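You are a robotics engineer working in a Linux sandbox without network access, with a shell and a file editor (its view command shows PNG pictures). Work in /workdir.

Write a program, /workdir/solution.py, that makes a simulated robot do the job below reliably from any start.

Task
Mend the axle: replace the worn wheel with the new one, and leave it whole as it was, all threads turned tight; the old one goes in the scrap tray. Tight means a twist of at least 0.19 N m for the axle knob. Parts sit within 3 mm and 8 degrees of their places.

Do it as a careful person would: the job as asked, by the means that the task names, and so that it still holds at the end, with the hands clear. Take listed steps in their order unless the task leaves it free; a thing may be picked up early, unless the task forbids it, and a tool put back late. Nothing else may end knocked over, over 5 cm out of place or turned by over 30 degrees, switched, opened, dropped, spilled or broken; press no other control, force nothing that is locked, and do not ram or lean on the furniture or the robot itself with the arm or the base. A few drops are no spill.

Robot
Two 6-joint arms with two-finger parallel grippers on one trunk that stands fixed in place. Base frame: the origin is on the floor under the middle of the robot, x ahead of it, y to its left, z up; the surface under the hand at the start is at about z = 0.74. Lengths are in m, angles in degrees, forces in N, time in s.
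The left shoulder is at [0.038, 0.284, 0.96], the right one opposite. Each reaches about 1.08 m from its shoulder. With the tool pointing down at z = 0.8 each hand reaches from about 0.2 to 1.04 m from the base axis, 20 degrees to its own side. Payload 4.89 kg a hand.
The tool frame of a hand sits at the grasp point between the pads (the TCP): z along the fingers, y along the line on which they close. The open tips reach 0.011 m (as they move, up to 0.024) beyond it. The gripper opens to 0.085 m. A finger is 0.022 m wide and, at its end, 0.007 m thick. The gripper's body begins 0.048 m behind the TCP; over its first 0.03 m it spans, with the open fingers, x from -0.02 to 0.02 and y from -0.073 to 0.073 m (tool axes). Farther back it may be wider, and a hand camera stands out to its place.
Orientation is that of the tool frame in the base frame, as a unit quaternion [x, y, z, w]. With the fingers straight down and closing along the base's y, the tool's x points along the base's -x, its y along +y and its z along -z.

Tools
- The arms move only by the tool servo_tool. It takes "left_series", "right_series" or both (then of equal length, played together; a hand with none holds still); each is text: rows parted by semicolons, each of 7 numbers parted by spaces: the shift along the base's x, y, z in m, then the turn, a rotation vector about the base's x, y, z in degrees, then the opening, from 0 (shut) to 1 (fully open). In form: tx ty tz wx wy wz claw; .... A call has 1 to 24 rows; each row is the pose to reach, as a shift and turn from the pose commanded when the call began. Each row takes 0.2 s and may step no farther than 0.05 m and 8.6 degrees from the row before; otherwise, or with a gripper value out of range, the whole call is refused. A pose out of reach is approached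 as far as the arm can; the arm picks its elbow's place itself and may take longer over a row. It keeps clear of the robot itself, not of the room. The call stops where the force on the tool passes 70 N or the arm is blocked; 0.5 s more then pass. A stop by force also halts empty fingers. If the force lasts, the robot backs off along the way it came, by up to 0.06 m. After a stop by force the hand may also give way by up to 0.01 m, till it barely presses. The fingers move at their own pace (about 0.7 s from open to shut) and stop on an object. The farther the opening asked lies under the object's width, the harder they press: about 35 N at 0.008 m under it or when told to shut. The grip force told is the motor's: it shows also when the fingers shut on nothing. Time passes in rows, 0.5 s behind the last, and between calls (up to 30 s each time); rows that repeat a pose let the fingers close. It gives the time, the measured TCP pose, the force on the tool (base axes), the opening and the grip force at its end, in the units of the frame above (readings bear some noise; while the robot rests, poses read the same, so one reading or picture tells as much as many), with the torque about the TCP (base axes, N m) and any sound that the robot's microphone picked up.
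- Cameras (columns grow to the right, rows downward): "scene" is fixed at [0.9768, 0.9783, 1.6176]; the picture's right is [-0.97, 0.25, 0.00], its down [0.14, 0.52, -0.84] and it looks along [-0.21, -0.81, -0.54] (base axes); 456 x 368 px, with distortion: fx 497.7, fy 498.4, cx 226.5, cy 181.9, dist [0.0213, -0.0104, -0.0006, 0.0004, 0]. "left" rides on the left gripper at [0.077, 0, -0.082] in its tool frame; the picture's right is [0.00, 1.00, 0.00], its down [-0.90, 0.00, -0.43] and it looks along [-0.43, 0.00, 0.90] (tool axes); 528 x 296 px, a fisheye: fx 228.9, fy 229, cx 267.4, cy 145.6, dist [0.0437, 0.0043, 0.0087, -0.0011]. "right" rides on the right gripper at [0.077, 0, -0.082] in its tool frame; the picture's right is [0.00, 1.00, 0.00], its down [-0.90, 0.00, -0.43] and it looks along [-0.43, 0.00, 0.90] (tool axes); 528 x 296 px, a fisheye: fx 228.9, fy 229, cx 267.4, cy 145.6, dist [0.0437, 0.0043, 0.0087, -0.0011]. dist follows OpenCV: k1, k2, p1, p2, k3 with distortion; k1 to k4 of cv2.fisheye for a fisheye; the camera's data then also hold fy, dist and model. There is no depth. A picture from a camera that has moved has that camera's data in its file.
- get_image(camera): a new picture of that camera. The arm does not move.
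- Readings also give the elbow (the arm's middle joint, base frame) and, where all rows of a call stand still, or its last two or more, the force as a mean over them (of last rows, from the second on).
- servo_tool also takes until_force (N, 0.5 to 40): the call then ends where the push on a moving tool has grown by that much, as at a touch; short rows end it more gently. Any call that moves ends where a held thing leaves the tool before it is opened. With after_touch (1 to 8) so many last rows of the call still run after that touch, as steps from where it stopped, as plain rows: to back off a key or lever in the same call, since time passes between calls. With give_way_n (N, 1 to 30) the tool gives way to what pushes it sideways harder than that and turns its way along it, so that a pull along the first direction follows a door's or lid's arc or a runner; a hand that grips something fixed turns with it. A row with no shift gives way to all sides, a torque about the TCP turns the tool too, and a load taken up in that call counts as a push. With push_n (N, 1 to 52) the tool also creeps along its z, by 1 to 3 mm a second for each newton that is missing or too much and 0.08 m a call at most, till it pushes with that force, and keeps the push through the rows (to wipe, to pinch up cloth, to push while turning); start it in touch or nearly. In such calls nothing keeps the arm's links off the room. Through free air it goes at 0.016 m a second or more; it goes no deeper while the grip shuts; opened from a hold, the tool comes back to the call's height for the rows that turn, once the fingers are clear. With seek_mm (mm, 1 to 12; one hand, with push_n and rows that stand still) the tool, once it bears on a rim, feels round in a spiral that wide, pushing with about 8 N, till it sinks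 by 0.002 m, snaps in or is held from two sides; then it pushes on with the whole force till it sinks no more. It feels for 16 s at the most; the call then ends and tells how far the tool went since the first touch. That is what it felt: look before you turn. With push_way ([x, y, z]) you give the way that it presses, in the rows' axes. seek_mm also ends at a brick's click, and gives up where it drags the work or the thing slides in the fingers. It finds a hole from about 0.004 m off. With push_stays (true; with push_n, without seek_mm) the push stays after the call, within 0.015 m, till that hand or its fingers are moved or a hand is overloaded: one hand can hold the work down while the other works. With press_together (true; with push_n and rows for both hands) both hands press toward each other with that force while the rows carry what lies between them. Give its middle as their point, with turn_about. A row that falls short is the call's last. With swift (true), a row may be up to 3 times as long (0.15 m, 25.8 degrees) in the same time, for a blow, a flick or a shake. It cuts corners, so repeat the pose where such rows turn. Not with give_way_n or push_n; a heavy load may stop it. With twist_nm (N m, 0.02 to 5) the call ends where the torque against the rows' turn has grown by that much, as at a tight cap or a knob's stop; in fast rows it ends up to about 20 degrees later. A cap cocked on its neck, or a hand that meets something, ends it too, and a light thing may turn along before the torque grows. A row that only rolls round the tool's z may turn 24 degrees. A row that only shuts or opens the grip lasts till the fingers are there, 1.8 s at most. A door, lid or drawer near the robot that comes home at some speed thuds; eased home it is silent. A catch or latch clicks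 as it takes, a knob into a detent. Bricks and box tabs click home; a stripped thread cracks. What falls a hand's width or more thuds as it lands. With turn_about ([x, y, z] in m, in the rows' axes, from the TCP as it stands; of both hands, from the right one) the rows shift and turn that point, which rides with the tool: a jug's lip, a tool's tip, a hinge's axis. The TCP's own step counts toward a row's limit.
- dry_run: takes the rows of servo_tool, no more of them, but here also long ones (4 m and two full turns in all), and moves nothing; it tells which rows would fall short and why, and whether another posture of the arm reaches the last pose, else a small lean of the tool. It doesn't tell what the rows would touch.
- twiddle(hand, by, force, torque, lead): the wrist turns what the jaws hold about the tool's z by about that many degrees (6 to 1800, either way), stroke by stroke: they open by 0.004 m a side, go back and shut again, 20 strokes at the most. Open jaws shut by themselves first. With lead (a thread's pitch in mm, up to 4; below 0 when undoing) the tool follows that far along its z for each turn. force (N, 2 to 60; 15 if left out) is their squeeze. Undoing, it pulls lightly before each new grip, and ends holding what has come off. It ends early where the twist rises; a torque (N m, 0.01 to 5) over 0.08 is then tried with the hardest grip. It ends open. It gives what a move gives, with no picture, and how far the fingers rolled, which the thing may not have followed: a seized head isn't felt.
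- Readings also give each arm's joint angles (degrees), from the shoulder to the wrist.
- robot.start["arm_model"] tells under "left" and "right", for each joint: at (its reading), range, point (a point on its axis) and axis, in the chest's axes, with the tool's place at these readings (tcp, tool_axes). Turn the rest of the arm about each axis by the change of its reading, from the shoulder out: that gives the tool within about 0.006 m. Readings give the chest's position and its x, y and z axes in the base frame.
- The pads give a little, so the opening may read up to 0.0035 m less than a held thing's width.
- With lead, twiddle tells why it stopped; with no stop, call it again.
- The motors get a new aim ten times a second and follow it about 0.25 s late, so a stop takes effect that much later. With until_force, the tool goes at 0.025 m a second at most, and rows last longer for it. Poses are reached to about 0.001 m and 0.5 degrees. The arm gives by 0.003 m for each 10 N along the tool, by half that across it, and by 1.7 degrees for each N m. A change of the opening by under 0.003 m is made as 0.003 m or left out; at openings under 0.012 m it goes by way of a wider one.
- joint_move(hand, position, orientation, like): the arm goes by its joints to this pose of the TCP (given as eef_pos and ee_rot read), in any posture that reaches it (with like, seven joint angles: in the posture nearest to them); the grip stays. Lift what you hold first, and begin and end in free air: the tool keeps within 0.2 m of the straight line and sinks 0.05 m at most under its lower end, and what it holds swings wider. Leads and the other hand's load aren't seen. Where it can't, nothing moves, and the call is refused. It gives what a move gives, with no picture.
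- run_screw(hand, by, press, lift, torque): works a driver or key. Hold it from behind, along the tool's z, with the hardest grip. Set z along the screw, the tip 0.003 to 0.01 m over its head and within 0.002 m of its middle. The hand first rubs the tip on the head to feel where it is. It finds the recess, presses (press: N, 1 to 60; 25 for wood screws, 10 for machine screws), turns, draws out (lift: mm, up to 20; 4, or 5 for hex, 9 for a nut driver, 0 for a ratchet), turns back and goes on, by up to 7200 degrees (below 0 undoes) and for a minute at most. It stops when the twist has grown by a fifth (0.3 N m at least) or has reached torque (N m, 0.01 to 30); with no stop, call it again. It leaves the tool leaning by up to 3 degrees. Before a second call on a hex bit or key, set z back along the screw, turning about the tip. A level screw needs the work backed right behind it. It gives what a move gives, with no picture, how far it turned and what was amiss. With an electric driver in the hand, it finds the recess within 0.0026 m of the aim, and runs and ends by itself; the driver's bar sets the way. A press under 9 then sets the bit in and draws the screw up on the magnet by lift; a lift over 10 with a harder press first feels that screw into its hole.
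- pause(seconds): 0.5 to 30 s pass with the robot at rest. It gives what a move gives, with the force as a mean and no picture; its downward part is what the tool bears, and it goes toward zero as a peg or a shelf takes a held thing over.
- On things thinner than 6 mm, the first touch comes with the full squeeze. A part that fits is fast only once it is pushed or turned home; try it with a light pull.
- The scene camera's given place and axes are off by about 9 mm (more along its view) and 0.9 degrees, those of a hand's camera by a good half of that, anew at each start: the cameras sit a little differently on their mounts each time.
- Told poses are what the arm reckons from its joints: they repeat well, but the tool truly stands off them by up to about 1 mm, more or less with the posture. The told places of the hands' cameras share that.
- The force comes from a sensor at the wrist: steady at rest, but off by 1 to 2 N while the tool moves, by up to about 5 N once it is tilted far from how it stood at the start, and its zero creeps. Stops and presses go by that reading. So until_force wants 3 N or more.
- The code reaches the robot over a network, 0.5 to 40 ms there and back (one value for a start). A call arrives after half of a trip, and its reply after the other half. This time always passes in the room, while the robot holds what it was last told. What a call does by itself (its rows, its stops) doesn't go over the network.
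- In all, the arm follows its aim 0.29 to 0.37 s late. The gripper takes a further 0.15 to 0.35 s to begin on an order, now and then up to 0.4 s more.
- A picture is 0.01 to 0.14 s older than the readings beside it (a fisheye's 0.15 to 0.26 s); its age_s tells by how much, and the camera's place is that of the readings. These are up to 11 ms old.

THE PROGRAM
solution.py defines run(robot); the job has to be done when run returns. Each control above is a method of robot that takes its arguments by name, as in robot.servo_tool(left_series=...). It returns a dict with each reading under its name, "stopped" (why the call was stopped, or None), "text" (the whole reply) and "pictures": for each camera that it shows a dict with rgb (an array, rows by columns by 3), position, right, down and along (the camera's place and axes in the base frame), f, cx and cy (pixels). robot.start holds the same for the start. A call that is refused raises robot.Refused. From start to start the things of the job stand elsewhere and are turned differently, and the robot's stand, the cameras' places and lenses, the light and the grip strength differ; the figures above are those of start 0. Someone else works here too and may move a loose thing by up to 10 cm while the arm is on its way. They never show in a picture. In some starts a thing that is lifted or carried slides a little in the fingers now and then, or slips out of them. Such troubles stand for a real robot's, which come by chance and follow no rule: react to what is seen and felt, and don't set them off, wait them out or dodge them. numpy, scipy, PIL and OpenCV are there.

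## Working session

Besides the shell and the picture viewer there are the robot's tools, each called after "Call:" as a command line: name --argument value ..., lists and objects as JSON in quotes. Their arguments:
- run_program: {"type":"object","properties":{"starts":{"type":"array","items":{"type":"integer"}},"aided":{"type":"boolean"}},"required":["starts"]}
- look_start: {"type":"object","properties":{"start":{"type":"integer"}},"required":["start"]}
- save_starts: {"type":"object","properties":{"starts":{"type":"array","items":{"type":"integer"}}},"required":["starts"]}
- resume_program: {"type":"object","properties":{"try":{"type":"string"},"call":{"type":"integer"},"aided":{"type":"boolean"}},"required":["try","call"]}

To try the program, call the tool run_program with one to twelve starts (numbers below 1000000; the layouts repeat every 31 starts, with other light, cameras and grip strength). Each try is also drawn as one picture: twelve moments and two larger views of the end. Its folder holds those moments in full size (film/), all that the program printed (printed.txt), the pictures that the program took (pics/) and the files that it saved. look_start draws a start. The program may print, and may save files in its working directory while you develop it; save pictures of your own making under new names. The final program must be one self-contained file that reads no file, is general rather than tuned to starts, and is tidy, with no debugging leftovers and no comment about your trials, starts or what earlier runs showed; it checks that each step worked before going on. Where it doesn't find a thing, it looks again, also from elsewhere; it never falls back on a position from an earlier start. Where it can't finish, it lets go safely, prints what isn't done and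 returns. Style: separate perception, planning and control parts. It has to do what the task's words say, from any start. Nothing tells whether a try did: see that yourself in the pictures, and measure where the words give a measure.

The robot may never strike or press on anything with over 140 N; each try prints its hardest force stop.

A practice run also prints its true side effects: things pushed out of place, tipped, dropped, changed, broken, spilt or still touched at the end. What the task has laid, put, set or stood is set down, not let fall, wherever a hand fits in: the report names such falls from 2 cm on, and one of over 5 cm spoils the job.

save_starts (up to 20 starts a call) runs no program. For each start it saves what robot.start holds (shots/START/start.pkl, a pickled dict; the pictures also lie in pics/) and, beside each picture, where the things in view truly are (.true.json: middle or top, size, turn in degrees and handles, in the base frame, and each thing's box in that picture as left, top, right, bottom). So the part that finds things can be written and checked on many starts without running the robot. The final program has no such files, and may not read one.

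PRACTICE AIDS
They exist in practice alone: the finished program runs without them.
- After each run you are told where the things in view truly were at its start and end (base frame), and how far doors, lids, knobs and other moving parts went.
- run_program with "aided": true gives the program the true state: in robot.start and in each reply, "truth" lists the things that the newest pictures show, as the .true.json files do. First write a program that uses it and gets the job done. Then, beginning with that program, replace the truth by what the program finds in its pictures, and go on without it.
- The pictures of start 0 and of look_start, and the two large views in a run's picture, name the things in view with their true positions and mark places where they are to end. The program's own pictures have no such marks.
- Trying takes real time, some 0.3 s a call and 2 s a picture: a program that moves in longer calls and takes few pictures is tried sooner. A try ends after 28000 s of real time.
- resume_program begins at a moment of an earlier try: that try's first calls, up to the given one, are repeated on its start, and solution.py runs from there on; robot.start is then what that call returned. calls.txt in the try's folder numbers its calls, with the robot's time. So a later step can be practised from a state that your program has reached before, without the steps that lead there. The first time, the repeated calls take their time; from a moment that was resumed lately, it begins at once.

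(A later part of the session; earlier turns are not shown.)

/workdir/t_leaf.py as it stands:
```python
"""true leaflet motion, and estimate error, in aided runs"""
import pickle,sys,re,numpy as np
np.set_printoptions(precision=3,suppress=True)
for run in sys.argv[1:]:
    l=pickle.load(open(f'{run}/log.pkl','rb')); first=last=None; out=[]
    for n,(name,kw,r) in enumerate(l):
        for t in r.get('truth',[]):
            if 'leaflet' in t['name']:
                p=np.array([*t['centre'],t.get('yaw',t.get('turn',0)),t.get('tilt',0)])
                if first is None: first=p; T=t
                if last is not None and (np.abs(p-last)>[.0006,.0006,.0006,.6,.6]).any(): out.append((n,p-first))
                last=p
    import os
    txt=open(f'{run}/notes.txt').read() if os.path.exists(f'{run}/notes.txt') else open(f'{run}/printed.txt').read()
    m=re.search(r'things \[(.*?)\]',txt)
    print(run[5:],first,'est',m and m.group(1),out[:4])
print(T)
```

```bash
cd /workdir && cat src/20_planning.py src/22_moves.py
```

```text
# ======================================================================================
# Planning
# ======================================================================================
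# A pose is (x, y, z, yaw, pitch) of the TCP. The jaws always close along a level line. At
# pitch 0 the fingers point down; at a positive pitch they lean toward the yaw's heading,
# with the camera on their underside.

FULL_OPENING = 0.085
FINGER_HALF = 0.011
CAMERA = np.array([0.077, 0, -0.082])
SLANT = 35.0        # the pitch at which the axle passes the palm
TIP_GAP = 0.002     # between the fingertips and whatever the gripped part stands on
JAW_PLAY = 0.020    # how much wider than a part the jaws open to take it
LEAFLET_BERTH = 0.02
AMPLE = 0.022       # a clearance beyond which more is no better
HOVER = 0.05        # from how high over a grip the hand comes straight down
YAWS = np.arange(-180.0, 180, 7.5)


def tool_axes(poses):
    """Rotation matrices (..., 3, 3) of the tool."""
    poses = np.asarray(poses, float)
    ahead, left = heading(poses[..., 3]), heading(poses[..., 3] + 90)
    pitch = np.radians(poses[..., 4:5])
    z = np.sin(pitch) * ahead - np.cos(pitch) * UP
    return np.stack([np.cross(left, z), left, z], -1)


def shifted(pose, shift):
    return pose + np.r_[shift, 0, 0]


def tip_reach(opening):
    """How far the fingertips reach beyond the TCP: they swing forward as they close."""
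    return np.sqrt(0.0575 ** 2 - (opening / 2 - 0.0055) ** 2) - 0.033


def hand_balls(opening):
    """Balls (x, y, z, radius) in tool axes that cover the hand; the fingers' come first."""
    tip, y = tip_reach(opening), opening / 2
    finger = [(x, y + 0.004, tip - 0.005, 0.005) for x in (-0.006, 0.006)]
    finger += [(x, y + 0.006, tip - 0.017, 0.007) for x in (-0.005, 0.005)]
    finger += [(0, y + 0.010, tip - 0.033, 0.014), (0, y + 0.016, tip - 0.052, 0.018),
               (0, 0.04 + 0.45 * y, -0.06, 0.019), (0, 0.02, -0.068, 0.022), (0, 0.045, -0.085, 0.022)]
    finger = np.array(finger)
    body = [(0, 0, -0.105, 0.045), (0, 0, -0.145, 0.047), (-0.052, 0, -0.118, 0.03),
            (0.083, 0, -0.094, 0.025), (0.055, 0, -0.112, 0.016)]
    return np.vstack([finger, finger * [1, -1, 1, 1], body])


FINGER_BALLS = 18


def fingertip_drop(shape, pitch):
    """How far under the TCP the lowest corner of the fingertips is when they grip a part."""
    return FINGER_HALF * abs(np.sin(np.radians(pitch))) + tip_reach(shape.width) * np.cos(np.radians(pitch))


def good_grip(shape, pitch):
    """Where the middle of an upright part lies in tool axes when it is well gripped at this pitch."""
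    sin, cos = np.sin(np.radians(abs(pitch))), np.cos(np.radians(pitch))
    ahead = np.sign(pitch) * (tip_reach(shape.width) * sin - FINGER_HALF * cos + 0.003)
    up = shape.height / 2 - TIP_GAP - fingertip_drop(shape, pitch)
    return np.array([ahead, 0, up]) @ tool_axes([0, 0, 0, 0, pitch])


def clear_opening(shape, place):
    """The opening at which the jaws pass a part at its place."""
    return shape.width + (0.007 if place == "tray" else JAW_PLAY)


def poses_around(point, inside, yaws, pitch):
    """For each yaw, the pose at which a point lies at inside, in tool axes."""
    poses = grid([0.0], [0.0], [0.0], np.atleast_1d(yaws), [pitch])
    poses[:, :3] = point - tool_axes(poses) @ inside
    return poses


def line(start, end):
    """Poses close together from start to end; both may be stacks of poses."""
    change = np.abs(end - start).reshape(-1, 5).max(0)
    return np.linspace(start, end, int(max(np.linalg.norm(change[:3]) / 0.012, change[3:].max() / 5)) + 2)


class Linkage:
    """Inverse kinematics of one arm in its elbow-up posture."""

    def __init__(self, start, side):
        model = start["arm_model"][side]
        point = np.array(model["point"]) + start["chest position"]
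        normal = np.array(model["axis"][1])
        flat = point - np.outer(point @ normal, normal)
        self.base = point[0]
        self.home = np.array([0.45, 1.3 * self.base[1], NOMINAL_TABLE + 0.41, 0, 0])
        self.upper, self.fore = np.linalg.norm(flat[[3, 4]] - flat[[1, 3]], axis=1)
        self.wrist = abs((point[6] - point[5]) @ model["axis"][5])
        self.shoulder_offset, self.wrist_offset = (point[[1, 5]] - self.base) @ normal
        self.tool = (np.array(model["tcp"]) - model["point"][5]) @ np.array(model["tool_axes"][2])

    def bearing(self, point):
        """The heading of the arm's plane with the wrist at this point."""
        d = point - self.base
        distance = np.maximum(np.hypot(d[..., 0], d[..., 1]), 0.15)
        return np.degrees(np.arctan2(d[..., 1], d[..., 0]) - np.arcsin(self.wrist_offset / distance))

    def unwound(self, poses):
        """The same poses with each yaw written within half a turn of the arm's own heading."""
        poses = np.array(poses, float)
        middle = self.bearing(poses[..., :3] - self.tool * tool_axes(poses)[..., 2])
        poses[..., 3] = middle + (poses[..., 3] - middle + 180) % 360 - 180
        return poses

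    def balls(self, poses, hand):
        """For poses (N, 5): the reach to spare and the balls of the hand and the arm."""
        centres = poses[:, None, :3] + np.einsum("nij,kj->nki", tool_axes(poses), hand[:, :3])
        radii = np.broadcast_to(hand[:, 3:], centres[..., :1].shape)
        spare, arm = self._solve(poses)
        return spare, np.concatenate([np.concatenate([centres, radii], -1), arm], 1)

    def _solve(self, poses):
        axes = tool_axes(poses)
        z = axes[..., 2]
        wrist = poses[:, :3] - self.tool * z
        bearing = self.bearing(wrist)
        out, normal = heading(bearing), heading(bearing + 90)
        link = unit(np.cross(z, normal))
        corner = wrist - self.wrist * link
        r, h = ((corner - self.base) * out).sum(1), corner[:, 2] - self.base[2]
        stretch = np.hypot(r, h)
        lean = np.arctan2(h, r) + np.arccos(np.clip(
            (self.upper ** 2 + stretch ** 2 - self.fore ** 2) / (2 * self.upper * stretch), -1, 1))
        elbow = self.base + self.upper * (np.cos(lean)[:, None] * out + np.sin(lean)[:, None] * UP)
        joint = corner - self.wrist_offset * normal
        spare = np.min([4 * (self.upper + self.fore - 0.003 - stretch), r - 0.25,
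                        0.93 - np.abs((z * normal).sum(1)),
                        np.arccos(np.clip((axes[..., 0] * link).sum(1), -1, 1)) - np.radians(12)], 0)
        inward = self.shoulder_offset * normal
        capsules = ((self.base + inward, elbow + inward, 0.07, 4), (elbow, joint, 0.05, 10),
                    (joint + 0.15 * (joint - corner), corner, 0.055, 4),
                    (corner - 0.02 * link, wrist + 0.02 * link, 0.055, 4), (wrist - 0.02 * z, wrist + 0.06 * z, 0.05, 3))
        balls = [lift(np.linspace(a, b, n, axis=1), radius) for a, b, radius, n in capsules]
        return spare, np.concatenate(balls, 1)


@dataclass
class Hold:
    """A part in the jaws: its middle and its axis in tool axes, and the pitch at which it is set down."""
    part: Part
    middle: np.ndarray
    top: np.ndarray
    pitch: float

    def centre(self, pose):
        return pose[:3] + tool_axes(pose) @ self.middle

    def axis(self, pose):
        return tool_axes(pose) @ self.top

    @property
    def resting_axis(self):
        return self.axis([0, 0, 0, 0, self.pitch])

    @property
    def resting_height(self):
        return middle_height(self.part.shape, self.resting_axis)


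class Room:
    """Clearance of one arm's poses among the things of the world.

    beside holds the other arm's balls. hold is a part that is carried; target is a part that
    the hand is meant to touch, and at_axle says that it is meant to straddle the axle.
    """

    def __init__(self, world, linkage, beside, opening, hold=None, target=None, at_axle=False):
        self.world, self.linkage, self.at_axle = world, linkage, at_axle
        self.beside = beside[beside[:, 3] > 0.02]
        self.hand = hand_balls(opening)
        if hold is not None:
            self.hand = np.vstack([self.hand, np.r_[hold.middle, hold.part.shape.ball]])
        self.parts = world.loose_parts(but=target) + [p for p in world.parts if p.place == "axle" and not at_axle]

    def clearance(self, poses):
        """The least gap or reach to spare at each pose (..., 5)."""
        world = self.world
        spare, balls = self.linkage.balls(poses.reshape(-1, 5), self.hand)
        points, radii = balls[..., :3], balls[..., 3]
        over_table = points[..., 2] - world.table
        over_table[:, :FINGER_BALLS] += 0.03
        gaps = [over_table, jig_distance(points, world)]
        if world.leaflet is not None:
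            gaps.append(leaflet_distance(points, world) - LEAFLET_BERTH)
        if world.tray is not None:
            gaps.append(tray_distance(points, world, hollow=True))
        if not self.at_axle:
            gaps.append(cylinder_distance(points, world.on_axle(AXLE_TIP / 2), UP, AXLE_RADIUS, AXLE_TIP))
        gaps += [cylinder_distance(points, p.centre, p.axis, p.shape.radius, p.shape.height) for p in self.parts]
        near = box_distance(self.beside[:, :3], points.min((0, 1)), points.max((0, 1))) < 0.25
        gaps += [np.linalg.norm(points - ball[:3], axis=-1) - ball[3] - 0.02 for ball in self.beside[near]]
        return np.minimum(spare, (np.min(gaps, 0) - radii).min(1)).reshape(poses.shape[:-1])

    def best(self, poses, rise, least):
        """Of poses that are reached straight down from rise above, the best; None if none has the least clearance."""
        poses = self.linkage.unwound(poses)
        poses = poses[self.clearance(poses) >= least]
        if not len(poses):
            return None
        gaps = self.clearance(line(poses, shifted(poses, rise * UP))).min(0)
        wrung = np.abs(poses[:, 3] - self.linkage.bearing(poses[:, :3]))
        best = (np.minimum(gaps, AMPLE) - 1e-5 * wrung).argmax()
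        return poses[best] if gaps[best] >= least else None

    def route(self, start, goal):
        """Poses to pass on the way from start to goal, the goal last; None if there is no way."""
        ends = np.array([start, goal])
        tight = self.clearance(ends) - 0.003

        def free(poses):
            away = np.linalg.norm(poses[:, None, :3] - ends[:, :3], axis=-1)
            return self.clearance(poses) >= np.minimum((tight + 0.08 * away).min(1), AMPLE)

        if free(line(start, goal)).all():
            return [goal]
        random = np.random.default_rng(0)
        corners = np.vstack([ends, self.linkage.home])
        strewn = random.dirichlet([0.4, 0.4, 0.3], 1500) @ corners
        strewn += random.uniform([-0.15, -0.15, 0, -50, -15], [0.15, 0.15, 0.25, 50, 15], strewn.shape)
        strewn[:, 4] = np.clip(strewn[:, 4], corners[:, 4].min(), corners[:, 4].max())
        raised = [np.r_[pose[:2], ends[:, 2].max() + rise, pose[3:]] for rise in (0.01, 0.06, 0.15) for pose in ends]
        path = join_trees(start, goal, np.vstack([raised, strewn]), free)
        return None if path is None else shortened(shortened(path[::-1], free)[::-1], free)[1:]


def join_trees(start, goal, aims, free):
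    """Grow a tree of free ways from either end toward the aims until the two meet; the way found, or None."""
    def grow(tree, aim):
        way = min(tree, key=lambda way: np.linalg.norm((way[-1] - aim) * [1, 1, 1, 0.001, 0.001]))
        poses = line(way[-1], aim)
        reached = np.append(free(poses), False).argmin()
        tree += [way + [poses[k]] for k in range(reached - 1, 0, -6)[::-1]]
        return (tree[-1] if reached > 1 else way), reached == len(poses)

    trees = [[start]], [[goal]]
    for aim, first in product(aims, (0, 1)):
        way, _ = grow(trees[first], aim)
        back, met = grow(trees[1 - first], way[-1])
        if met:
            return (way + back[::-1])[::1 - 2 * first]
    return None


def shortened(path, free):
    """The same way with its corners cut wherever that is free."""
    poses = np.vstack([line(a, b)[:0:-3][::-1] for a, b in zip(path, path[1:])])
    short, passed = [path[0]], -1
    while passed < len(poses) - 1:
        passed = next((k for k in range(len(poses) - 1, passed, -1) if free(line(short[-1], poses[k])).all()), passed + 1)
        short.append(poses[passed])
    return short


@dataclass
class Move:
    """One arm grips a part at pose and takes it to place; spot is where, if that is the table."""
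    side: str
    pose: np.ndarray
    hold: Hold
    place: str = None
    spot: np.ndarray = None


class Planner:
    """Chooses arms, grips, viewpoints and resting places. The arm that is not at work is at home."""

    def __init__(self, world, start):
        self.world = world
        self.linkages = {side: Linkage(start, side) for side in ("left", "right")}
        self.sides = list(self.linkages)    # the arm that works at the axle comes first
        self.spots = np.empty((0, 3))

    def other(self, side):
        return self.sides[1 - self.sides.index(side)]

    def room(self, side, opening, **options):
        other = self.linkages[self.other(side)]
        beside = other.balls(other.home[None], hand_balls(FULL_OPENING))[1][0]
        return Room(self.world, self.linkages[side], beside, opening, **options)

    def choose_main_arm(self):
        """Put the arm first that can reach down the axle from the most sides."""
        def ways(side):
            poses = poses_around(self.world.on_axle(0.08), good_grip(WHEEL, SLANT), YAWS, SLANT)
            room = self.room(side, FULL_OPENING, at_axle=True)
            return np.sum(room.clearance(line(poses, shifted(poses, 0.14 * UP))).min(0) > 0.01)

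        self.sides = sorted(self.sides, key=lambda side: -ways(side) - 6 * (self.linkages[side].base[1] * self.world.axle[1] > 0))

    def rise(self, place, centre, shape):
        """How far over its grip the hand is clear of a part's place."""
        if place == "axle":
            return self.world.table + AXLE_TIP + 0.035 - (centre[2] - shape.height / 2)
        return HOVER + (0.02 if place == "tray" else 0)

    @staticmethod
    def axle_pitches(part):
        if part.shape is KNOB:
            return (0.0,)
        return (0.0, SLANT) if AXLE_TIP - part.seat < 0.05 else (SLANT,)

    def grip(self, side, part, pitch, least, yaws=YAWS):
        """The best grip for setting a part down at this pitch; None if none has the least clearance.

        At pitch 0 the part stays as it is. At the others a part that lies or leans is set
        down upright, and one that is upside down is set on its rim.
        """
        shape, axis = part.shape, part.axis
        overturned = axis[2] < -0.4
        lean = 0.0 if part.upright else np.sign(pitch) * (np.degrees(np.arccos(axis[2])) - 90 * overturned)
        if abs(axis[2]) < 0.99:
            either_way = pitch == 0 or abs(axis[2]) < 0.1 and not shape.boss
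            yaws = np.degrees(np.arctan2(axis[1], axis[0])) + 180 * ((pitch < 0) + np.arange(1 + either_way))
        poses = poses_around(part.centre, good_grip(shape, pitch), yaws, pitch - lean)
        lowest = part.centre[2] - middle_height(shape, axis) + TIP_GAP + fingertip_drop(shape, pitch - lean)
        poses[:, 2] = np.maximum(poses[:, 2], lowest)
        room = self.room(side, clear_opening(shape, part.place), target=part, at_axle=part.place == "axle")
        pose = room.best(poses, self.rise(part.place, part.centre, shape), least)
        if pose is None:
            return None
        ends_upright = part.upright or pitch != 0 and not overturned
        top = UP @ tool_axes([0, 0, 0, 0, pitch]) if ends_upright else axis @ tool_axes(pose)
        return Move(side, pose, Hold(part, (part.centre - pose[:3]) @ tool_axes(pose), top, pitch))

    def grips(self, part, least):
        """The ways to take a part, the preferred first."""
        if part.place == "axle":
            options = product(self.sides, self.axle_pitches(part))
        elif part.upright:
            options = product(self.sides, (0.0, SLANT, 20.0, -SLANT))
        else:
            options = [*product(self.sides, (SLANT, 41.0, -49.0, -55.0)), *product(self.sides, (0.0,))]
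        return list(filter(None, (self.grip(side, part, pitch, least) for side, pitch in options)))

    def release(self, side, hold, place, spot=None):
        """The pose at which a held part comes to rest at its place, or None."""
        world, shape = self.world, hold.part.shape
        if place == "axle":
            centres = [world.seated_centre(hold.part)]
        elif place == "tray":
            centres = placed(grid([0, -0.02, 0.02], [0, -0.012, 0.012], [shape.height / 2]),
                             world.tray, world.table + TRAY_FLOOR)
        else:
            centres = [spot + hold.resting_height * UP]
        room = self.room(side, clear_opening(shape, place), target=hold.part, at_axle=place == "axle")
        poses = np.vstack([poses_around(centre, hold.middle, YAWS, hold.pitch) for centre in centres])
        return room.best(poses, self.rise(place, centres[0], shape), 0.002 if place == "tray" else 0.012)

    def direct_move(self, grips, goal):
        """The first of the grips with which a part goes to goal at one go, or None."""
        for move in grips:
            if goal == "axle" and move.hold.pitch not in self.axle_pitches(move.hold.part):
                continue
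            if move.hold.resting_axis[2] > 0.99 and self.release(move.side, move.hold, goal) is not None:
                return replace(move, place=goal)
        return None

    def goes_on(self, hold, pose, goal):
        """Whether a part that is set down with the hand at pose can be taken on toward goal from there."""
        rested = replace(hold.part, place="table", centre=hold.centre(pose), axis=hold.axis(pose))
        outlook = copy(self)
        outlook.world = replace(self.world, parts=[part for part in self.world.parts if part is not hold.part] + [rested])
        if not rested.upright:
            return any(move.hold.pitch for move in outlook.grips(rested, 0.01))
        return outlook.direct_move(outlook.grips(rested, 0.015), goal) is not None

    def move_aside(self, grips, goal):
        """The grip and the free spot of the table from which a part best goes on to goal, or None."""
        world, spots, part = self.world, self.spots, grips[0].hold.part
        room = [np.linalg.norm(spots[:, :2] - other.centre[:2], axis=1) - other.shape.radius
                for other in world.loose_parts(but=part)] + [tray_distance(spots, world), jig_distance(spots, world)]
        goal = "axle" if goal == "table" else goal
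        aim = lift(world.axle if goal == "axle" else (world.axle + world.tray[:2]) / 2, world.table)
        cost = np.linalg.norm(spots - aim, axis=1)
        if world.leaflet is not None:
            room.append(leaflet_distance(spots, world))
            cost += 0.3 * (leaflet_distance(np.linspace(spots, aim, 30), world).min(0) < 0.02)
        room = np.min(room, 0)
        cost += 3 * np.maximum(0.085 - room, 0)
        costs = [cost + 0.03 * rank + 0.1 * (move.side != grips[0].side)
                 + np.maximum(np.linalg.norm(spots - self.linkages[move.side].base, axis=1) - 0.75, 0)
                 for rank, move in enumerate(grips)]
        for rank, index in zip(*np.unravel_index(np.argsort(costs, axis=None), np.shape(costs))):
            move = grips[rank]
            pose = self.release(move.side, move.hold, "table", spots[index]) if room[index] > 0.05 else None
            if pose is not None and self.goes_on(move.hold, pose, goal):
                return replace(move, place="table", spot=spots[index])
        return None

    def strike_spot(self, spot):
        self.spots = self.spots[np.linalg.norm(self.spots - spot, axis=1) > 0.06]

    def next_move(self, part, goal):
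        """The move that takes a part to goal, or else to a spot of the table on its way there."""
        for grips in filter(None, (self.grips(part, least) for least in (0.008, -0.002))):
            move = goal != "table" and self.direct_move(grips, goal) or self.move_aside(grips, goal)
            if move is not None:
                return move
        raise Mishap(f"no arm has a way to move the {part.shape.name}")

    def viewpoints(self, side, point, insides, pitches, least):
        """Free poses from which the hand's camera sees a point, having it at one of insides in tool axes."""
        poses = np.vstack([poses_around(point, np.array(inside), YAWS[::2], pitch)
                           for inside, pitch in product(insides, pitches)])
        poses = self.linkages[side].unwound(poses)
        poses = poses[self.room(side, FULL_OPENING).clearance(poses) > least]
        return poses[in_sight(poses[:, :3] + tool_axes(poses) @ CAMERA, point, self.world)]

    def calibration_poses(self, side, point, count):
        """The viewpoints of a point that together tell the most about the camera's mount."""
        poses = self.viewpoints(side, point, ((0, 0, 0.065), (0.04, 0.06, 0.15), (0.04, -0.06, 0.15)), (0, 30), 0.03)
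        if len(poses) < count:
            raise OutOfReach("there is no room to look from several sides")
        rows = [sight_rows(axes, (point - pose[:3]) @ axes - CAMERA)[1] for pose, axes in zip(poses, tool_axes(poses))]
        gains = np.einsum("nki,nkj->nij", rows, rows)
        known, chosen = np.eye(9), []
        for _ in range(count):
            chosen.append(np.linalg.slogdet(known + gains)[1].argmax())
            known = known + gains[chosen[-1]]
        return sorted(poses[chosen], key=lambda pose: pose[3])

    def stroke(self, side, pose):
        """The least and the greatest yaw of the longest free roll at a pose over the knob."""
        yaws = self.linkages[side].bearing(pose[:3]) + span(160, 5)
        room = self.room(side, KNOB.width + JAW_PLAY, at_axle=True)
        free = room.clearance(grid(*pose[:3, None], yaws, [0.0])) > 0.012
        runs = np.split(np.arange(len(yaws)), np.flatnonzero(np.diff(free)) + 1)
        run = max(runs, key=lambda indices: free[indices].sum())
        if free[run].sum() < 8:
            raise Mishap("there is no room to turn the knob")
        return yaws[run[0]], yaws[run[-1]]
```

```bash
cd /workdir && cat src/30_control.py src/32_skills.py
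```

```text
# ======================================================================================
# Control
# ======================================================================================

SQUEEZE = 0.012     # how far under a part's width the jaws are told to close
TOUCH = 4.0
GUARD = 6.0
JAM = 15.0


class Arm:
    """One arm: its readings and its simple motions."""

    def __init__(self, robot, side, linkage):
        self.robot, self.side, self.linkage = robot, side, linkage
        self.mount = np.zeros(6)
        self.hold = None
        self._read(robot.start)
        self.opening = self.width

    def _read(self, reply):
        self.rotation = Rotation.from_quat(reply[f"{self.side}_ee_rot"])
        _, y, z = self.rotation.as_matrix().T
        yaw = np.degrees(np.arctan2(-y[0], y[1]))
        pitch = np.degrees(np.arctan2(z @ heading(yaw), -z[2]))
        self.pose = self.linkage.unwound([*reply[f"{self.side}_eef_pos"], yaw, pitch])
        self.width = reply[f"{self.side}_width"]
        self.twist = reply[f"{self.side}_wrist_torque"][2]
        self.stopped = reply["stopped"]

    def _play(self, rows, **options):
        """Run rows of shift and turn; False if the robot stopped short."""
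        claw = np.clip(self.opening / FULL_OPENING, 0, 1)
        series = "; ".join(" ".join(f"{value:.5f}" for value in (*row, claw)) for row in rows)
        try:
            self._read(self.robot.servo_tool(**{f"{self.side}_series": series}, **options))
        except self.robot.Refused as refusal:
            raise Mishap(f"the robot refused a move: {refusal}") from None
        return not self.stopped

    def move(self, goal, step=0.04, **options):
        """Go straight to a pose; False if the robot stopped short."""
        for _ in range(8):
            change = goal - self.pose
            count = int(max(np.linalg.norm(change[:3]) / step, np.hypot(*change[3:]) / 7.5)) + 1
            poses = self.pose + np.outer(np.arange(1, min(count, 22) + 1) / count, change)
            turns = (Rotation.from_matrix(tool_axes(poses)) * self.rotation.inv()).as_rotvec(degrees=True)
            if not self._play(np.c_[poses[:, :3] - self.pose[:3], turns], **options):
                return False
            if count <= 22:
                break
        return np.linalg.norm(goal[:3] - self.pose[:3]) < 0.006

    def rise(self, height, force=JAM):
        """Go straight up; False if something holds the hand back."""
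        steps = np.linspace(0, height, min(int(height / 0.005), 20) + 2)[1:]
        return self._play(np.outer(steps, [0, 0, 1, 0, 0, 0]), until_force=force)

    def feel(self, depth, beyond=0.008, force=TOUCH):
        """Go straight down, gently near depth, until something is touched; False if nothing is."""
        near = max(depth - 0.008, 0)
        steps = np.r_[np.linspace(0, near, min(int(near / 0.005), 10) + 2), np.linspace(near, max(depth, 0) + beyond, 10)]
        return not self._play(np.outer(np.unique(steps)[1:], [0, 0, -1, 0, 0, 0]), until_force=force)

    def seek(self):
        """Press a held ring down lightly and feel round until it slips over what it bears on."""
        self._play(np.zeros((3, 6)), push_n=6, seek_mm=5, push_way=[0, 0, -1])

    def roll(self, angle, rate=23.0, **options):
        """Turn about the vertical through the TCP; False if the robot stopped short."""
        steps = np.linspace(0, angle, int(abs(angle) / rate) + 2)
        for first in range(0, len(steps) - 1, 24):
            if not self._play(np.outer(steps[first + 1:first + 25] - steps[first], [0, 0, 0, 0, 0, 1]), **options):
                return False
        return True

    def open(self, opening):
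        self.opening, self.hold = opening, None
        self._play(np.zeros((1, 6)))

    def grip(self, shape):
        self.open(shape.width - SQUEEZE)
        if not self.holds(shape):
            raise Mishap(f"the jaws read {1000 * self.width:.0f} mm where the {shape.name} should be")

    def holds(self, shape):
        return self.opening < shape.width and abs(self.width - shape.width) < 0.004

    def check_hold(self):
        if not self.holds(self.hold.part.shape):
            raise Mishap(f"the {self.hold.part.shape.name} has left the jaws")

    def look(self):
        """A view from the hand's camera, taken at rest."""
        self._read(self.robot.pause(seconds=0.5))
        fingers = self.linkage.balls(self.pose[None], hand_balls(self.width))[1][0, :FINGER_BALLS]
        return View(self.robot.get_image(camera=self.side)["pictures"][self.side], self.mount, fingers)


TIGHT = 0.32        # the twist that the knob is turned to, in N m
# Where a point lies in tool axes to be looked at from near by or from well above.
CLOSE_UP = ((0.02, 0, 0.09), (0, 0, 0.15))
OVERVIEW = ((-0.02, 0, 0.2), (-0.04, 0, 0.28))


class Worker:
    """Looks and handles parts with one arm at a time; raises Mishap where a step does not work."""

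    def __init__(self, robot, world, planner):
        self.robot, self.world, self.planner = robot, world, planner
        self.arms = {side: Arm(robot, side, linkage) for side, linkage in planner.linkages.items()}
        self.arm = self.arms["left"]

    # ---- getting about

    def travel(self, goal, opening=None):
        arm = self.arm
        room = self.planner.room(arm.side, max(arm.width, opening or 0), hold=arm.hold)
        route = room.route(arm.pose, arm.linkage.unwound(goal))
        if route is None:
            raise OutOfReach("there is no free way for the arm")
        arm.opening = arm.opening if opening is None else opening
        for pose in route:
            if not arm.move(pose):
                raise Mishap(f"the arm stopped on its way: {arm.stopped}")

    def use(self, side):
        """Go on with this arm, once the other one is at home."""
        if side != self.arm.side:
            self.go_home()
            self.arm = self.arms[side]

    def go_home(self):
        if np.abs((self.arm.pose - self.arm.linkage.home) * [1, 1, 1, 0.001, 0.001]).max() > 0.01:
            self.travel(self.arm.linkage.home)

    def get_clear(self):
        """Lift the hand straight out of whatever it is among, letting go of what does not come along."""
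        arm, world = self.arm, self.world
        over_axle = np.linalg.norm(arm.pose[:2] - world.axle) < 0.06
        clear = world.table + (AXLE_TIP + 0.065 if over_axle else 0.09)
        for _ in range(3):
            if arm.pose[2] > clear - 0.01 or arm.rise(clear - arm.pose[2]):
                return
            arm.open(arm.width + 0.01)

    def retire(self):
        """Set down what is held, if need be right where the hand is, and go home."""
        arm = self.arm
        with suppress(Mishap):
            if arm.hold is not None:
                self.put_aside("table")
        with suppress(Mishap):
            if arm.hold is not None:
                arm.feel(arm.pose[2] - self.world.table)
            arm.open(min(arm.width + JAW_PLAY, FULL_OPENING))
            self.get_clear()
            self.go_home()

    # ---- looking

    def scene(self):
        return View(self.robot.get_image(camera="scene")["pictures"]["scene"])

    def look_at(self, point, insides, unlike=None):
        """A view of a point from a pose near the present one, or from another side than unlike."""
        for side in self.arm.side, self.planner.other(self.arm.side):
            poses = self.planner.viewpoints(side, point, insides, (0, 30), 0.025)
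            if len(poses):
                self.use(side)
                cost = np.linalg.norm((poses - self.arm.pose) * [1, 1, 1, 0.0005, 0.002], axis=1)
                cost += np.linalg.norm(poses[:, :3] - point, axis=1)
                if unlike is not None:
                    sights = unit(poses[:, :3] + tool_axes(poses) @ CAMERA - point)
                    cost += 2 * sights @ unit(unlike.position - point)
                self.travel(poses[cost.argmin()], FULL_OPENING)
                return self.arm.look()
        raise OutOfReach("no hand has room to look there")

    def lookouts(self, near):
        """Views of the table, taken one by one, from around a point and then from ever farther off."""
        points = lift(grid(np.linspace(0.4, 1.0, 4), np.linspace(-0.36, 0.36, 4)), self.world.table + 0.1)
        points = [lift(near[:2], self.world.table + 0.1), *sorted(points, key=lambda p: np.linalg.norm(p - near))]
        for number, point in enumerate(points):
            with suppress(OutOfReach):
                view = self.look_at(point, OVERVIEW)
                yield view
                if number < 3:
                    yield self.look_at(point, OVERVIEW, unlike=view)
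            if number == 0:
                yield self.scene()

    def calibrate(self, side, part):
        """Find the true mount of a hand's camera from views all round a part; gives them and the part's centre."""
        poses = self.planner.calibration_poses(side, part.centre + part.shape.height / 2 * UP, 6)
        self.use(side)
        arm, views = self.arm, []
        for pose in poses[::1 if arm.pose[3] < np.mean(poses, 0)[3] else -1]:
            self.travel(pose, FULL_OPENING)
            views.append(arm.look())
        mount, centre, miss = calibrate(views, part)
        note("calibrated", arm.side, mount * 1000, centre, miss * 1000)
        if miss > 0.002:
            raise Mishap(f"the views of the {part.shape.name} do not agree")
        arm.mount = mount
        for view in views:
            view.remount(mount)
        return views, centre

    def inspect(self, part, guess):
        """Look closely for a loose part at guess, and note how it lies if it is there."""
        world = self.world
        first = self.look_at(guess, CLOSE_UP)
        centre, _, score = find_any_way_up(first, part.shape, guess, 0.024, world)
        note("inspect", part.shape.name, guess, centre, score)
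        if score < 0.7 * SURE:
            return False
        found = identify([first, self.look_at(centre, CLOSE_UP, unlike=first)], part, centre, world)
        if found is not None:
            part.centre, part.axis = found
            part.place = "tray" if world.in_tray(part.centre) else "table"
        return found is not None

    def feels_seated(self, part):
        """Whether the jaws find a part on its seat on the axle."""
        felt = False
        seated = replace(part, place="axle", centre=self.world.seated_centre(part), axis=UP)
        for move in self.planner.grips(seated, -0.002)[:1]:
            with suppress(Mishap):
                self.grasp(move)
                felt = True
            self.arm.open(part.shape.width + JAW_PLAY)
            self.get_clear()
        note("felt", felt)
        return felt

    def fell_on_axle(self, part):
        """Whether a part that left the jaws over the axle has slid down to its seat."""
        world = self.world
        return (np.linalg.norm(part.centre[:2] - world.axle) < 0.15 and part.centre[2] > world.table + 0.07
                and all(other.seat < part.seat for other in world.parts if other.place == "axle")
                and self.feels_seated(part))

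    def search(self, part):
        """Find a part that is not where it was thought to be, and note which of its neighbours are gone too."""
        world = self.world
        for _ in range(2):
            if self.fell_on_axle(part):
                part.centre, part.axis, part.place = world.seated_centre(part), UP, "axle"
                return
            tried = []
            for number, view in enumerate(self.lookouts(part.centre)):
                for other in gone_parts(view, world) if number == 0 else ():
                    note("gone", other.shape.name, other.centre)
                    other.place = "lost"
                for centre, score in find_strays(view, world, part)[:2]:
                    note("stray", centre, score)
                    if all(np.linalg.norm(centre - spot) > 0.02 for spot in tried):
                        tried.append(centre)
                        with suppress(OutOfReach):
                            if self.inspect(part, centre):
                                return
        raise GiveUp(f"the {part.shape.name} is nowhere to be seen")

    # ---- handling

    def grasp(self, move):
        """Come down on a part, looking first whether a loose one is still there, and grip it."""
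        part, planner = move.hold.part, self.planner
        self.use(move.side)
        arm, shape = self.arm, part.shape
        over = planner.rise(part.place, part.centre, shape) * UP
        self.travel(shifted(move.pose, over), clear_opening(shape, part.place))
        if part.place != "axle":
            found = find_again(arm.look(), part)
            if found is None:
                raise Mishap(f"the {shape.name} is not where it was")
            part.centre, part.axis = found
            move = planner.grip(arm.side, part, move.hold.pitch, -0.004, move.pose[3:4])
            if move is None:
                raise Mishap(f"there is no room to grip the {shape.name}")
        if not arm.move(shifted(move.pose, over)) or not arm.move(move.pose, step=0.007, until_force=GUARD):
            raise Mishap(f"the hand met something on its way to the {shape.name}: {arm.stopped}")
        arm.grip(shape)
        arm.hold = replace(move.hold, middle=(part.centre - arm.pose[:3]) @ tool_axes(arm.pose) * [1, 0, 1])

    def take(self, move):
        """Grip a part and lift it clear of its place."""
        part = move.hold.part
        self.grasp(move)
        rise = self.planner.rise(part.place, part.centre, part.shape)
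        part.place = "hand"
        if not self.arm.rise(rise) or not self.arm.holds(part.shape):
            raise Mishap(f"the {part.shape.name} did not come up: {self.arm.stopped}")

    def follow_slide(self, view):
        """See whether the held part has slid in the jaws, and reckon with that from here on."""
        arm, hold = self.arm, self.arm.hold
        arm.check_hold()
        slide = find_slide(view, hold.part.shape, hold.centre(arm.pose), hold.axis(arm.pose))
        note("slide", hold.part.shape.name, slide * 1000)
        if abs(slide) > 0.0027:
            hold.middle = hold.middle + slide * UP @ tool_axes(arm.pose)

    def hover(self, place, spot):
        """Bring the held part over its place; gives the pose at which it will come to rest."""
        arm = self.arm
        pose = self.planner.release(arm.side, arm.hold, place, spot)
        if pose is None:
            raise Mishap(f"there is no room to put the {arm.hold.part.shape.name} down")
        self.travel(shifted(pose, self.planner.rise(place, arm.hold.centre(pose), arm.hold.part.shape) * UP))
        return pose

    def put(self, place, spot=None):
        """Set the held part down on the axle, in the tray or at a spot of the table."""
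        arm, hold, part = self.arm, self.arm.hold, self.arm.hold.part
        self.hover(place, spot)
        view = arm.look()
        self.follow_slide(view)
        if place == "tray":
            self.follow_tray(view)
        pose = self.hover(place, spot)
        above, centre = arm.pose[2], hold.centre(pose)
        if place == "axle":
            self.thread_on(pose)
        elif not self.set_down(pose):
            if spot is not None:
                self.planner.strike_spot(spot)
            raise Mishap(f"the {part.shape.name} did not come to rest where it should")
        note("put", part.shape.name, place, (arm.pose - pose)[:3] * 1000)
        part.centre, part.axis, part.place = centre, hold.axis(pose), place
        arm.open(clear_opening(part.shape, place))
        if not arm.rise(above - arm.pose[2]):
            raise Mishap(f"the hand caught on something as it left the {part.shape.name}")
        if place == "axle" and not (shows_seated(arm.look(), self.world, part) or self.feels_seated(part)):
            part.place = "lost"
            raise Mishap(f"the {part.shape.name} has not stayed on the axle")

    def put_aside(self, goal):
        move = self.planner.move_aside([Move(self.arm.side, self.arm.pose, self.arm.hold)], goal)
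        if move is None:
            raise Mishap("there is no free spot on the table")
        self.put("table", move.spot)

    def follow_tray(self, view):
        """Place the tray anew from over it, going after it if it has been moved."""
        for _ in range(4):
            tray = find_tray([view], self.world)
            tray = find_tray([self.scene()], self.world) if tray is None else tray
            note("tray", self.world.tray, tray)
            if tray is None:
                break
            moved = np.linalg.norm(tray[:2] - self.world.tray[:2])
            self.world.tray = tray
            if moved < 0.012:
                return
            self.hover("tray", None)
            view = self.arm.look()
        raise Mishap("the tray is not where it was")

    def is_down(self, pose):
        """Whether the held part, or else the fingertips under it, are as low as the part would be at pose."""
        arm, hold = self.arm, self.arm.hold
        arm.check_hold()
        shape, over = hold.part.shape, arm.pose[2] - pose[2]
        ground = hold.centre(pose)[2] - hold.resting_height
        if abs(over) < 0.0025 or -0.002 < arm.pose[2] - fingertip_drop(shape, arm.pose[4]) - ground < TIP_GAP + 0.0015:
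            return True
        if abs(over) > SLIDE:
            return False
        slide = find_slide(arm.look(), shape, hold.centre(arm.pose), hold.axis(arm.pose))
        note("down?", over * 1000, slide * 1000)
        return abs(over + slide) < 0.003

    def set_down(self, pose):
        """Lower the held part until it bears; False if that is not on the ground, where the hand is at pose."""
        return self.arm.feel(self.arm.pose[2] - pose[2], beyond=SLIDE) and self.is_down(pose)

    def thread_on(self, pose):
        """Bring the held part down over the axle's tip and on to its seat, where the hand is at pose."""
        arm, shape = self.arm, self.arm.hold.part.shape
        over_tip = arm.hold.centre(arm.pose)[2] - shape.height / 2 - self.world.on_axle(AXLE_TIP)[2]
        arm.move(np.r_[pose[:2], arm.pose[2] - over_tip + 0.012, pose[3:]], step=0.007, until_force=TOUCH)
        touched = arm.feel(0.012, beyond=0.004)
        for _ in range(3):
            if not touched:
                arm.feel(arm.pose[2] - pose[2], beyond=SLIDE, force=GUARD)
            note("thread", (arm.pose - pose)[:3] * 1000, touched)
            if self.is_down(pose):
                return
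            arm.seek()
            note("seek", (arm.pose - pose)[:3] * 1000, arm.stopped)
            touched = False
        raise Mishap(f"the {shape.name} does not go down to its seat")

    # ---- the knob

    def knob_top(self):
        """The height of the knob's top, felt with the shut fingers."""
        arm = self.arm
        poses = poses_around(self.world.on_axle(KNOB_TOP), tip_reach(0) * UP, arm.pose[3], 0)
        self.travel(shifted(poses[0], 0.035 * UP), 0.0)
        arm.open(0.0)
        if not arm.feel(0.035, beyond=0.015):
            raise Mishap("the knob is not to be felt")
        top = arm.pose[2] - tip_reach(0)
        note("knob top", top)
        arm.rise(0.045)
        return top

    def grip_knob(self, knob, start):
        """Grip the knob at the start (0) or the end (1) of the longest free roll; gives that roll's angle."""
        arm = self.arm
        pose = poses_around(knob.centre, good_grip(KNOB, 0), arm.pose[3], 0)[0]
        ends = self.planner.stroke(arm.side, pose)
        if np.linalg.norm(arm.pose[:3] - pose[:3]) < 0.01:
            arm.open(KNOB.width + JAW_PLAY)
            arm.roll(ends[start] - arm.pose[3])
        else:
            self.travel(np.r_[pose[:3] + HOVER * UP, ends[start], 0], KNOB.width + JAW_PLAY)
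        if not arm.move(np.r_[pose[:3], ends[start], 0], step=0.007, until_force=GUARD):
            raise Mishap(f"the hand met something on its way to the knob: {arm.stopped}")
        arm.grip(KNOB)
        return ends[1] - ends[0]

    def unscrew(self, knob):
        """Turn the knob off its thread and leave it lying on the axle's tip."""
        arm, free = self.arm, self.world.seated_centre(knob)[2]
        turned = 0
        while turned < 2 * 360 * THREAD_LENGTH / THREAD_LEAD:
            angle = self.grip_knob(knob, 0)
            if not arm.roll(angle):
                raise Mishap(f"the knob does not turn: {arm.stopped}")
            turned += angle
            knob.centre[2] = min(knob.centre[2] + THREAD_LEAD * angle / 360, free)
            note("unscrew", turned, arm.pose, arm.twist, arm.width)
            if knob.centre[2] >= free and arm.rise(0.004, GUARD):
                arm.feel(0.004)
                arm.open(KNOB.width + JAW_PLAY)
                return self.get_clear()
        raise Mishap("the knob does not come off its thread")

    def screw_down(self, knob):
        """Turn the knob down its thread until it begins to bear."""
        arm, home = self.arm, self.world.seated_centre(knob)[2] - THREAD_LENGTH
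        turned = snags = 0
        while turned < 2 * 360 * THREAD_LENGTH / THREAD_LEAD and snags < 3:
            angle = self.grip_knob(knob, 1)
            end = knob.centre[2] - THREAD_LEAD * angle / 360
            yaw = arm.pose[3]
            bears = not arm.roll(-angle, 23.0 if end > home + 0.001 else 8.0, push_n=5, twist_nm=0.12)
            turned, snags = turned + yaw - arm.pose[3], snags + bears
            knob.centre[2] = max(knob.centre[2] - THREAD_LEAD * (yaw - arm.pose[3]) / 360, home)
            note("screw", turned, arm.pose, arm.twist, arm.stopped)
            if bears and knob.centre[2] < home + 0.002:
                return
        raise Mishap("the knob does not take the thread")

    def tighten(self, knob):
        """Turn the knob on in small steps until the wrist reads the twist wanted."""
        arm = self.arm
        self.grip_knob(knob, 1)
        arm.open(KNOB.width + JAW_PLAY)
        slack = arm.twist
        arm.grip(KNOB)
        for _ in range(20):
            arm.roll(-np.clip((TIGHT - (arm.twist - slack)) / 0.04, 2, 4), 2.0)
            note("tighten", arm.pose[3], arm.twist, slack)
            if arm.twist - slack >= TIGHT:
                arm.open(KNOB.width + JAW_PLAY)
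                return self.get_clear()
        raise Mishap("the knob does not get tight")
```

```bash
cd /workdir && cat src/40_task.py; cat sab.py; python3 t_leaf.py runs/019* 2>&1 | tail -20
```

```text
# ======================================================================================
# The task
# ======================================================================================

ATTEMPTS = 10


class Job:
    """The steps of the job in their order, each tried again where it does not work."""

    def __init__(self, robot):
        self.robot, self.world = robot, World()
        self.planner = Planner(self.world, robot.start)
        self.worker = Worker(robot, self.world, self.planner)
        self.views = [View(picture) for picture in robot.start["pictures"].values()]
        self.close_views = []   # those that the cameras were calibrated on
        self.knob = self.worn = self.new = None
        self.failures = 0   # of the present step

    def steps(self):
        return (("finding the axle", self.find_axle), ("measuring the axle", self.measure_axle),
                ("finding the wheels and the tray", self.find_things), ("undoing the knob", self.undo_knob),
                ("taking the axle apart", self.take_apart), ("scrapping the worn wheel", self.scrap),
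                ("putting the axle together", self.put_together), ("tightening the knob", self.do_up_knob),
                ("checking the tray", self.check_tray))

    def find_axle(self):
        """Place the axle and the leaflet roughly, looking from high over the table until both show."""
        world, arms = self.world, self.worker.arms.values()
        for arm in arms:
            arm.move(arm.linkage.home)
        for arm, x, yaw in ((None, 0, 0), *product(arms, (0.55, 0.75), (0, 150))):
            if arm is not None:
                home = arm.linkage.home
                arm.move(np.array([x, 0.3 * home[1], home[2] + 0.03, -yaw * np.sign(home[1]), 0]))
                self.views.append(arm.look())
                arm.move(home)
            world.axle = find_axle(self.views, world.table)
            world.leaflet = None if world.axle is None else find_leaflet(self.views, world)
            if world.leaflet is not None:
                break
        if world.axle is None:
            raise GiveUp("the axle is nowhere to be seen")
        world.jig, world.tray = find_jig(self.views, world), find_tray(self.views, world)
        world.parts = [Part(shape, seat, "axle", world.on_axle(seat + shape.height / 2)) for shape, seat in STACK]
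        self.knob = world.parts[-1]
        self.planner.choose_main_arm()

    def place_axle(self, xy):
        self.world.axle = xy.copy()
        for part in self.world.parts:
            part.centre = self.world.on_axle(part.seat + part.shape.height / 2)

    def place_leaflet(self, views):
        world = self.world
        world.leaflet = find_leaflet(views, world) if world.leaflet is None else trace_leaflet(views, world, world.leaflet)

    def measure_axle(self):
        """Feel the height of the knob, then calibrate the cameras on it and so place the axle exactly."""
        world, worker, knob = self.world, self.worker, self.knob
        main, second = self.planner.sides
        worker.use(main)
        first = worker.look_at(knob.centre, OVERVIEW)
        views = [first, worker.look_at(knob.centre, OVERVIEW, unlike=first)]
        fits = [find_near([view], KNOB, knob.centre, UP, 0.045) for view in views]
        note("knob", fits)
        if min(fit[2] for fit in fits) < 0.7 * SURE:
            raise Mishap("the knob does not show from above")
        self.place_axle(np.mean([fit[0][:2] for fit in fits], 0))
        self.place_leaflet(self.views + views)
        world.table = worker.knob_top() - KNOB_TOP
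        self.place_axle(world.axle)
        self.close_views, centre = worker.calibrate(main, knob)
        self.place_axle(centre[:2])
        self.views += views
        self.place_leaflet(self.views + self.close_views)
        with suppress(OutOfReach):
            self.close_views += worker.calibrate(second, knob)[0]

    def find_things(self):
        """Map the table from the views so far, looking from elsewhere for what they do not show."""
        world, views = self.world, self.views + self.close_views
        self.place_leaflet(views)
        world.jig = find_jig(self.close_views, world)
        lookouts = self.worker.lookouts(world.on_axle(0))
        while (tray := find_tray(views, world)) is None:
            views.append(next(lookouts, None))
            if views[-1] is None:
                raise GiveUp("the tray is nowhere to be seen")
        world.tray = tray
        self.planner.spots = bare_table(views, world)
        wears = {part: wear(self.close_views, part) for part in world.parts if part.shape is WHEEL}
        self.worn = max(wears, key=wears.get)
        self.worn.shape = WORN_WHEEL
        self.new = Part(WHEEL, self.worn.seat, "lost", world.on_axle(0))
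        note("things", world.leaflet, world.tray, world.jig, list(wears.values()))
        world.parts.append(self.new)
        likely = (fit[0] for view in views[::-1] for fit in find_strays(view, world, self.new) if fit[1] > 1.3 * SURE)
        spot = next(likely, None)
        with suppress(OutOfReach):
            if spot is not None and self.worker.inspect(self.new, spot):
                return
        self.worker.search(self.new)

    def undo_knob(self):
        """Unscrew the knob; after a failure, first feel whether it is on the axle and how high."""
        worker, knob = self.worker, self.knob
        worker.use(self.planner.sides[0])
        if self.failures:
            knob.centre = lift(self.world.axle, worker.knob_top() - KNOB.height / 2)
        if knob.centre[2] < self.world.on_axle(KNOB_TOP - KNOB.height / 2 - 0.002)[2]:
            knob.place = "lost"
        else:
            worker.unscrew(knob)

    def over_worn(self):
        return [part for part in self.world.parts if part.seat > self.worn.seat]

    def take_apart(self):
        for part in self.over_worn()[::-1]:
            self.bring(part, "table")

    def scrap(self):
        self.bring(self.worn, "tray")

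    def put_together(self):
        for part in self.new, *self.over_worn():
            self.bring(part, "axle")

    def do_up_knob(self):
        """Screw the knob down and tight; after a failure, first take it off and put it on anew."""
        worker, knob = self.worker, self.knob
        if self.failures:
            self.undo_knob()
            self.bring(knob, "table")
            self.bring(knob, "axle")
        worker.use(self.planner.sides[0])
        worker.screw_down(knob)
        worker.tighten(knob)
        if abs(worker.knob_top() - self.world.on_axle(KNOB_TOP)[2]) > 0.002:
            raise Mishap("the knob is not as far down as it was")

    def check_tray(self):
        """See that the worn wheel is in the tray, and put it back if it is not."""
        world, worn = self.world, self.worn
        view = self.worker.look_at(worn.centre, OVERVIEW)
        tray = find_tray([view], world)
        world.tray = world.tray if tray is None else tray
        centre, _, score = find_near([view], worn.shape, worn.centre, worn.axis, 0.03)
        note("in tray?", tray, centre, score)
        if score < SURE or not world.in_tray(centre):
            worn.place = "lost"
            self.bring(worn, "tray")

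    def bring(self, part, goal):
        """Set a part down on the axle, in the tray or on the table, by way of the table where need be."""
        for _ in range(ATTEMPTS):
            if part.place == goal:
                return
            try:
                self.advance(part, goal)
            except Mishap as mishap:
                print(f"Trying again: {mishap}")
                self.recover(part)
        if part.place != goal:
            raise GiveUp(f"the {part.shape.name} could not be put in its place")

    def advance(self, part, goal):
        """Do the next thing that brings a part nearer to its goal."""
        worker = self.worker
        if part.place == "hand":
            return worker.put_aside(goal)
        while lost := [other for other in (part, *self.world.parts) if other.place == "lost"]:
            worker.search(max(lost, key=lambda other: other.shape.radius))
        if part.place == goal:
            return None
        move = self.planner.next_move(part, goal)
        note("move", part.shape.name, move.side, move.pose, move.hold.pitch, move.place, move.spot)
        worker.take(move)
        return worker.put(move.place, move.spot)

    def recover(self, part):
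        """Get the hand clear after a mishap; a part that is neither held nor on the axle must be looked for."""
        arm = self.worker.arm
        if arm.hold is not None:
            part.centre = arm.hold.centre(arm.pose)
        if arm.hold is None or not arm.holds(part.shape):
            arm.open(max(arm.width, part.shape.width + 0.01))
        self.worker.get_clear()
        if arm.hold is None and part.place != "axle":
            part.place = "lost"

    def attempt(self, step):
        self.failures = 0
        while self.failures < 3:
            try:
                return step()
            except Mishap as mishap:
                print(f"Trying again: {mishap}")
                self.failures += 1
                self.worker.arm.open(FULL_OPENING)
                self.worker.get_clear()
        raise GiveUp("it failed three times")


def run(robot):
    job = Job(robot)
    steps = job.steps()
    outcome = "The axle is mended and the worn wheel is in the scrap tray."
    for number, (name, step) in enumerate(steps):
        try:
            note("STEP", name)
            job.attempt(step)
        except (GiveUp, Mishap) as reason:
            outcome = f"Stopped at {name}: {reason}. Not done: {', '.join(name for name, _ in steps[number:])}."
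            break
    if job.world.parts:
        job.worker.retire()
    print(outcome)



# ---- development only: let go of carried parts now and then, to practise the recovery
_RNG = []
_move = Arm.move
_DROPS = []
def _sab_move(self, goal, step=0.04, **options):
    if not _RNG: _RNG.append(np.random.default_rng(int(abs(self.robot.start['left_eef_pos'][0]) * 1e5) + SAB_SEED))
    rng = _RNG[0]
    if self.hold is not None and not options and len(_DROPS) < SAB_MAX and np.linalg.norm(goal[:3] - self.pose[:3]) > 0.06 and rng.random() < SAB_P.get(self.hold.part.shape.name, 0):
        _move(self, self.pose + rng.uniform(0.05, 0.9) * (goal - self.pose))
        _DROPS.append(1); note('DROP', self.hold.part.shape.name, self.hold.centre(self.pose))
        was = self.opening; self.opening = self.hold.part.shape.width + 0.008
        self._play(np.zeros((1, 6))); self.opening = was; self._play(np.zeros((1, 6)))
        self.stopped = 'the held thing left the tool'
        return False
    return _move(self, goal, step, **options)
Arm.move = _sab_move
SAB_SEED, SAB_MAX = 0, 3
SAB_P = {'wheel': .3, 'worn wheel': .4, 'short spacer': .0, 'long spacer': .0, 'knob': .0}
019_start100 [  0.894   0.146   0.873 -82.      0.   ] est 0.895 0.146 -82 []
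019_start101 [ 0.602 -0.096  0.873 87.     0.   ] est 0.601 -0.098 86.5 []
019_start109 [ 0.563 -0.191  0.873 94.     0.   ] est 0.562 -0.192 94.5 []
019_start114 [  1.204   0.242   0.873 -88.      0.   ] est 1.206 0.24 -87.5 []
019_start116 [  0.641  -0.186   0.873 109.      0.   ] est 0.643 -0.188 109 []
019_start122 [ 0.607 -0.111  0.873 97.     0.   ] est 0.608 -0.113 96.5 []
019_start93 [  0.5    -0.033   0.873 106.      0.   ] est 0.5 -0.034 105.5 [(118, array([ 0.,  0.,  0., -1.,  0.]))]
019_start94 [  0.553  -0.297   0.873 101.      0.   ] est 0.553 -0.295 102 []
019_start95 [ 0.621 -0.016  0.873 89.     0.   ] est 0.623 -0.019 89 []
019_start96 [  1.107   0.164   0.873 -95.      0.   ] est 1.107 0.165 -94 []
{'name': 'axle leaflet', 'centre': [1.107, 0.164, 0.873], 'size': [0.42, 0.193, 0.265], 'yaw': -95.0, 'tilt': 0, 'foot_top_z': [0.74, 1.005]}
```

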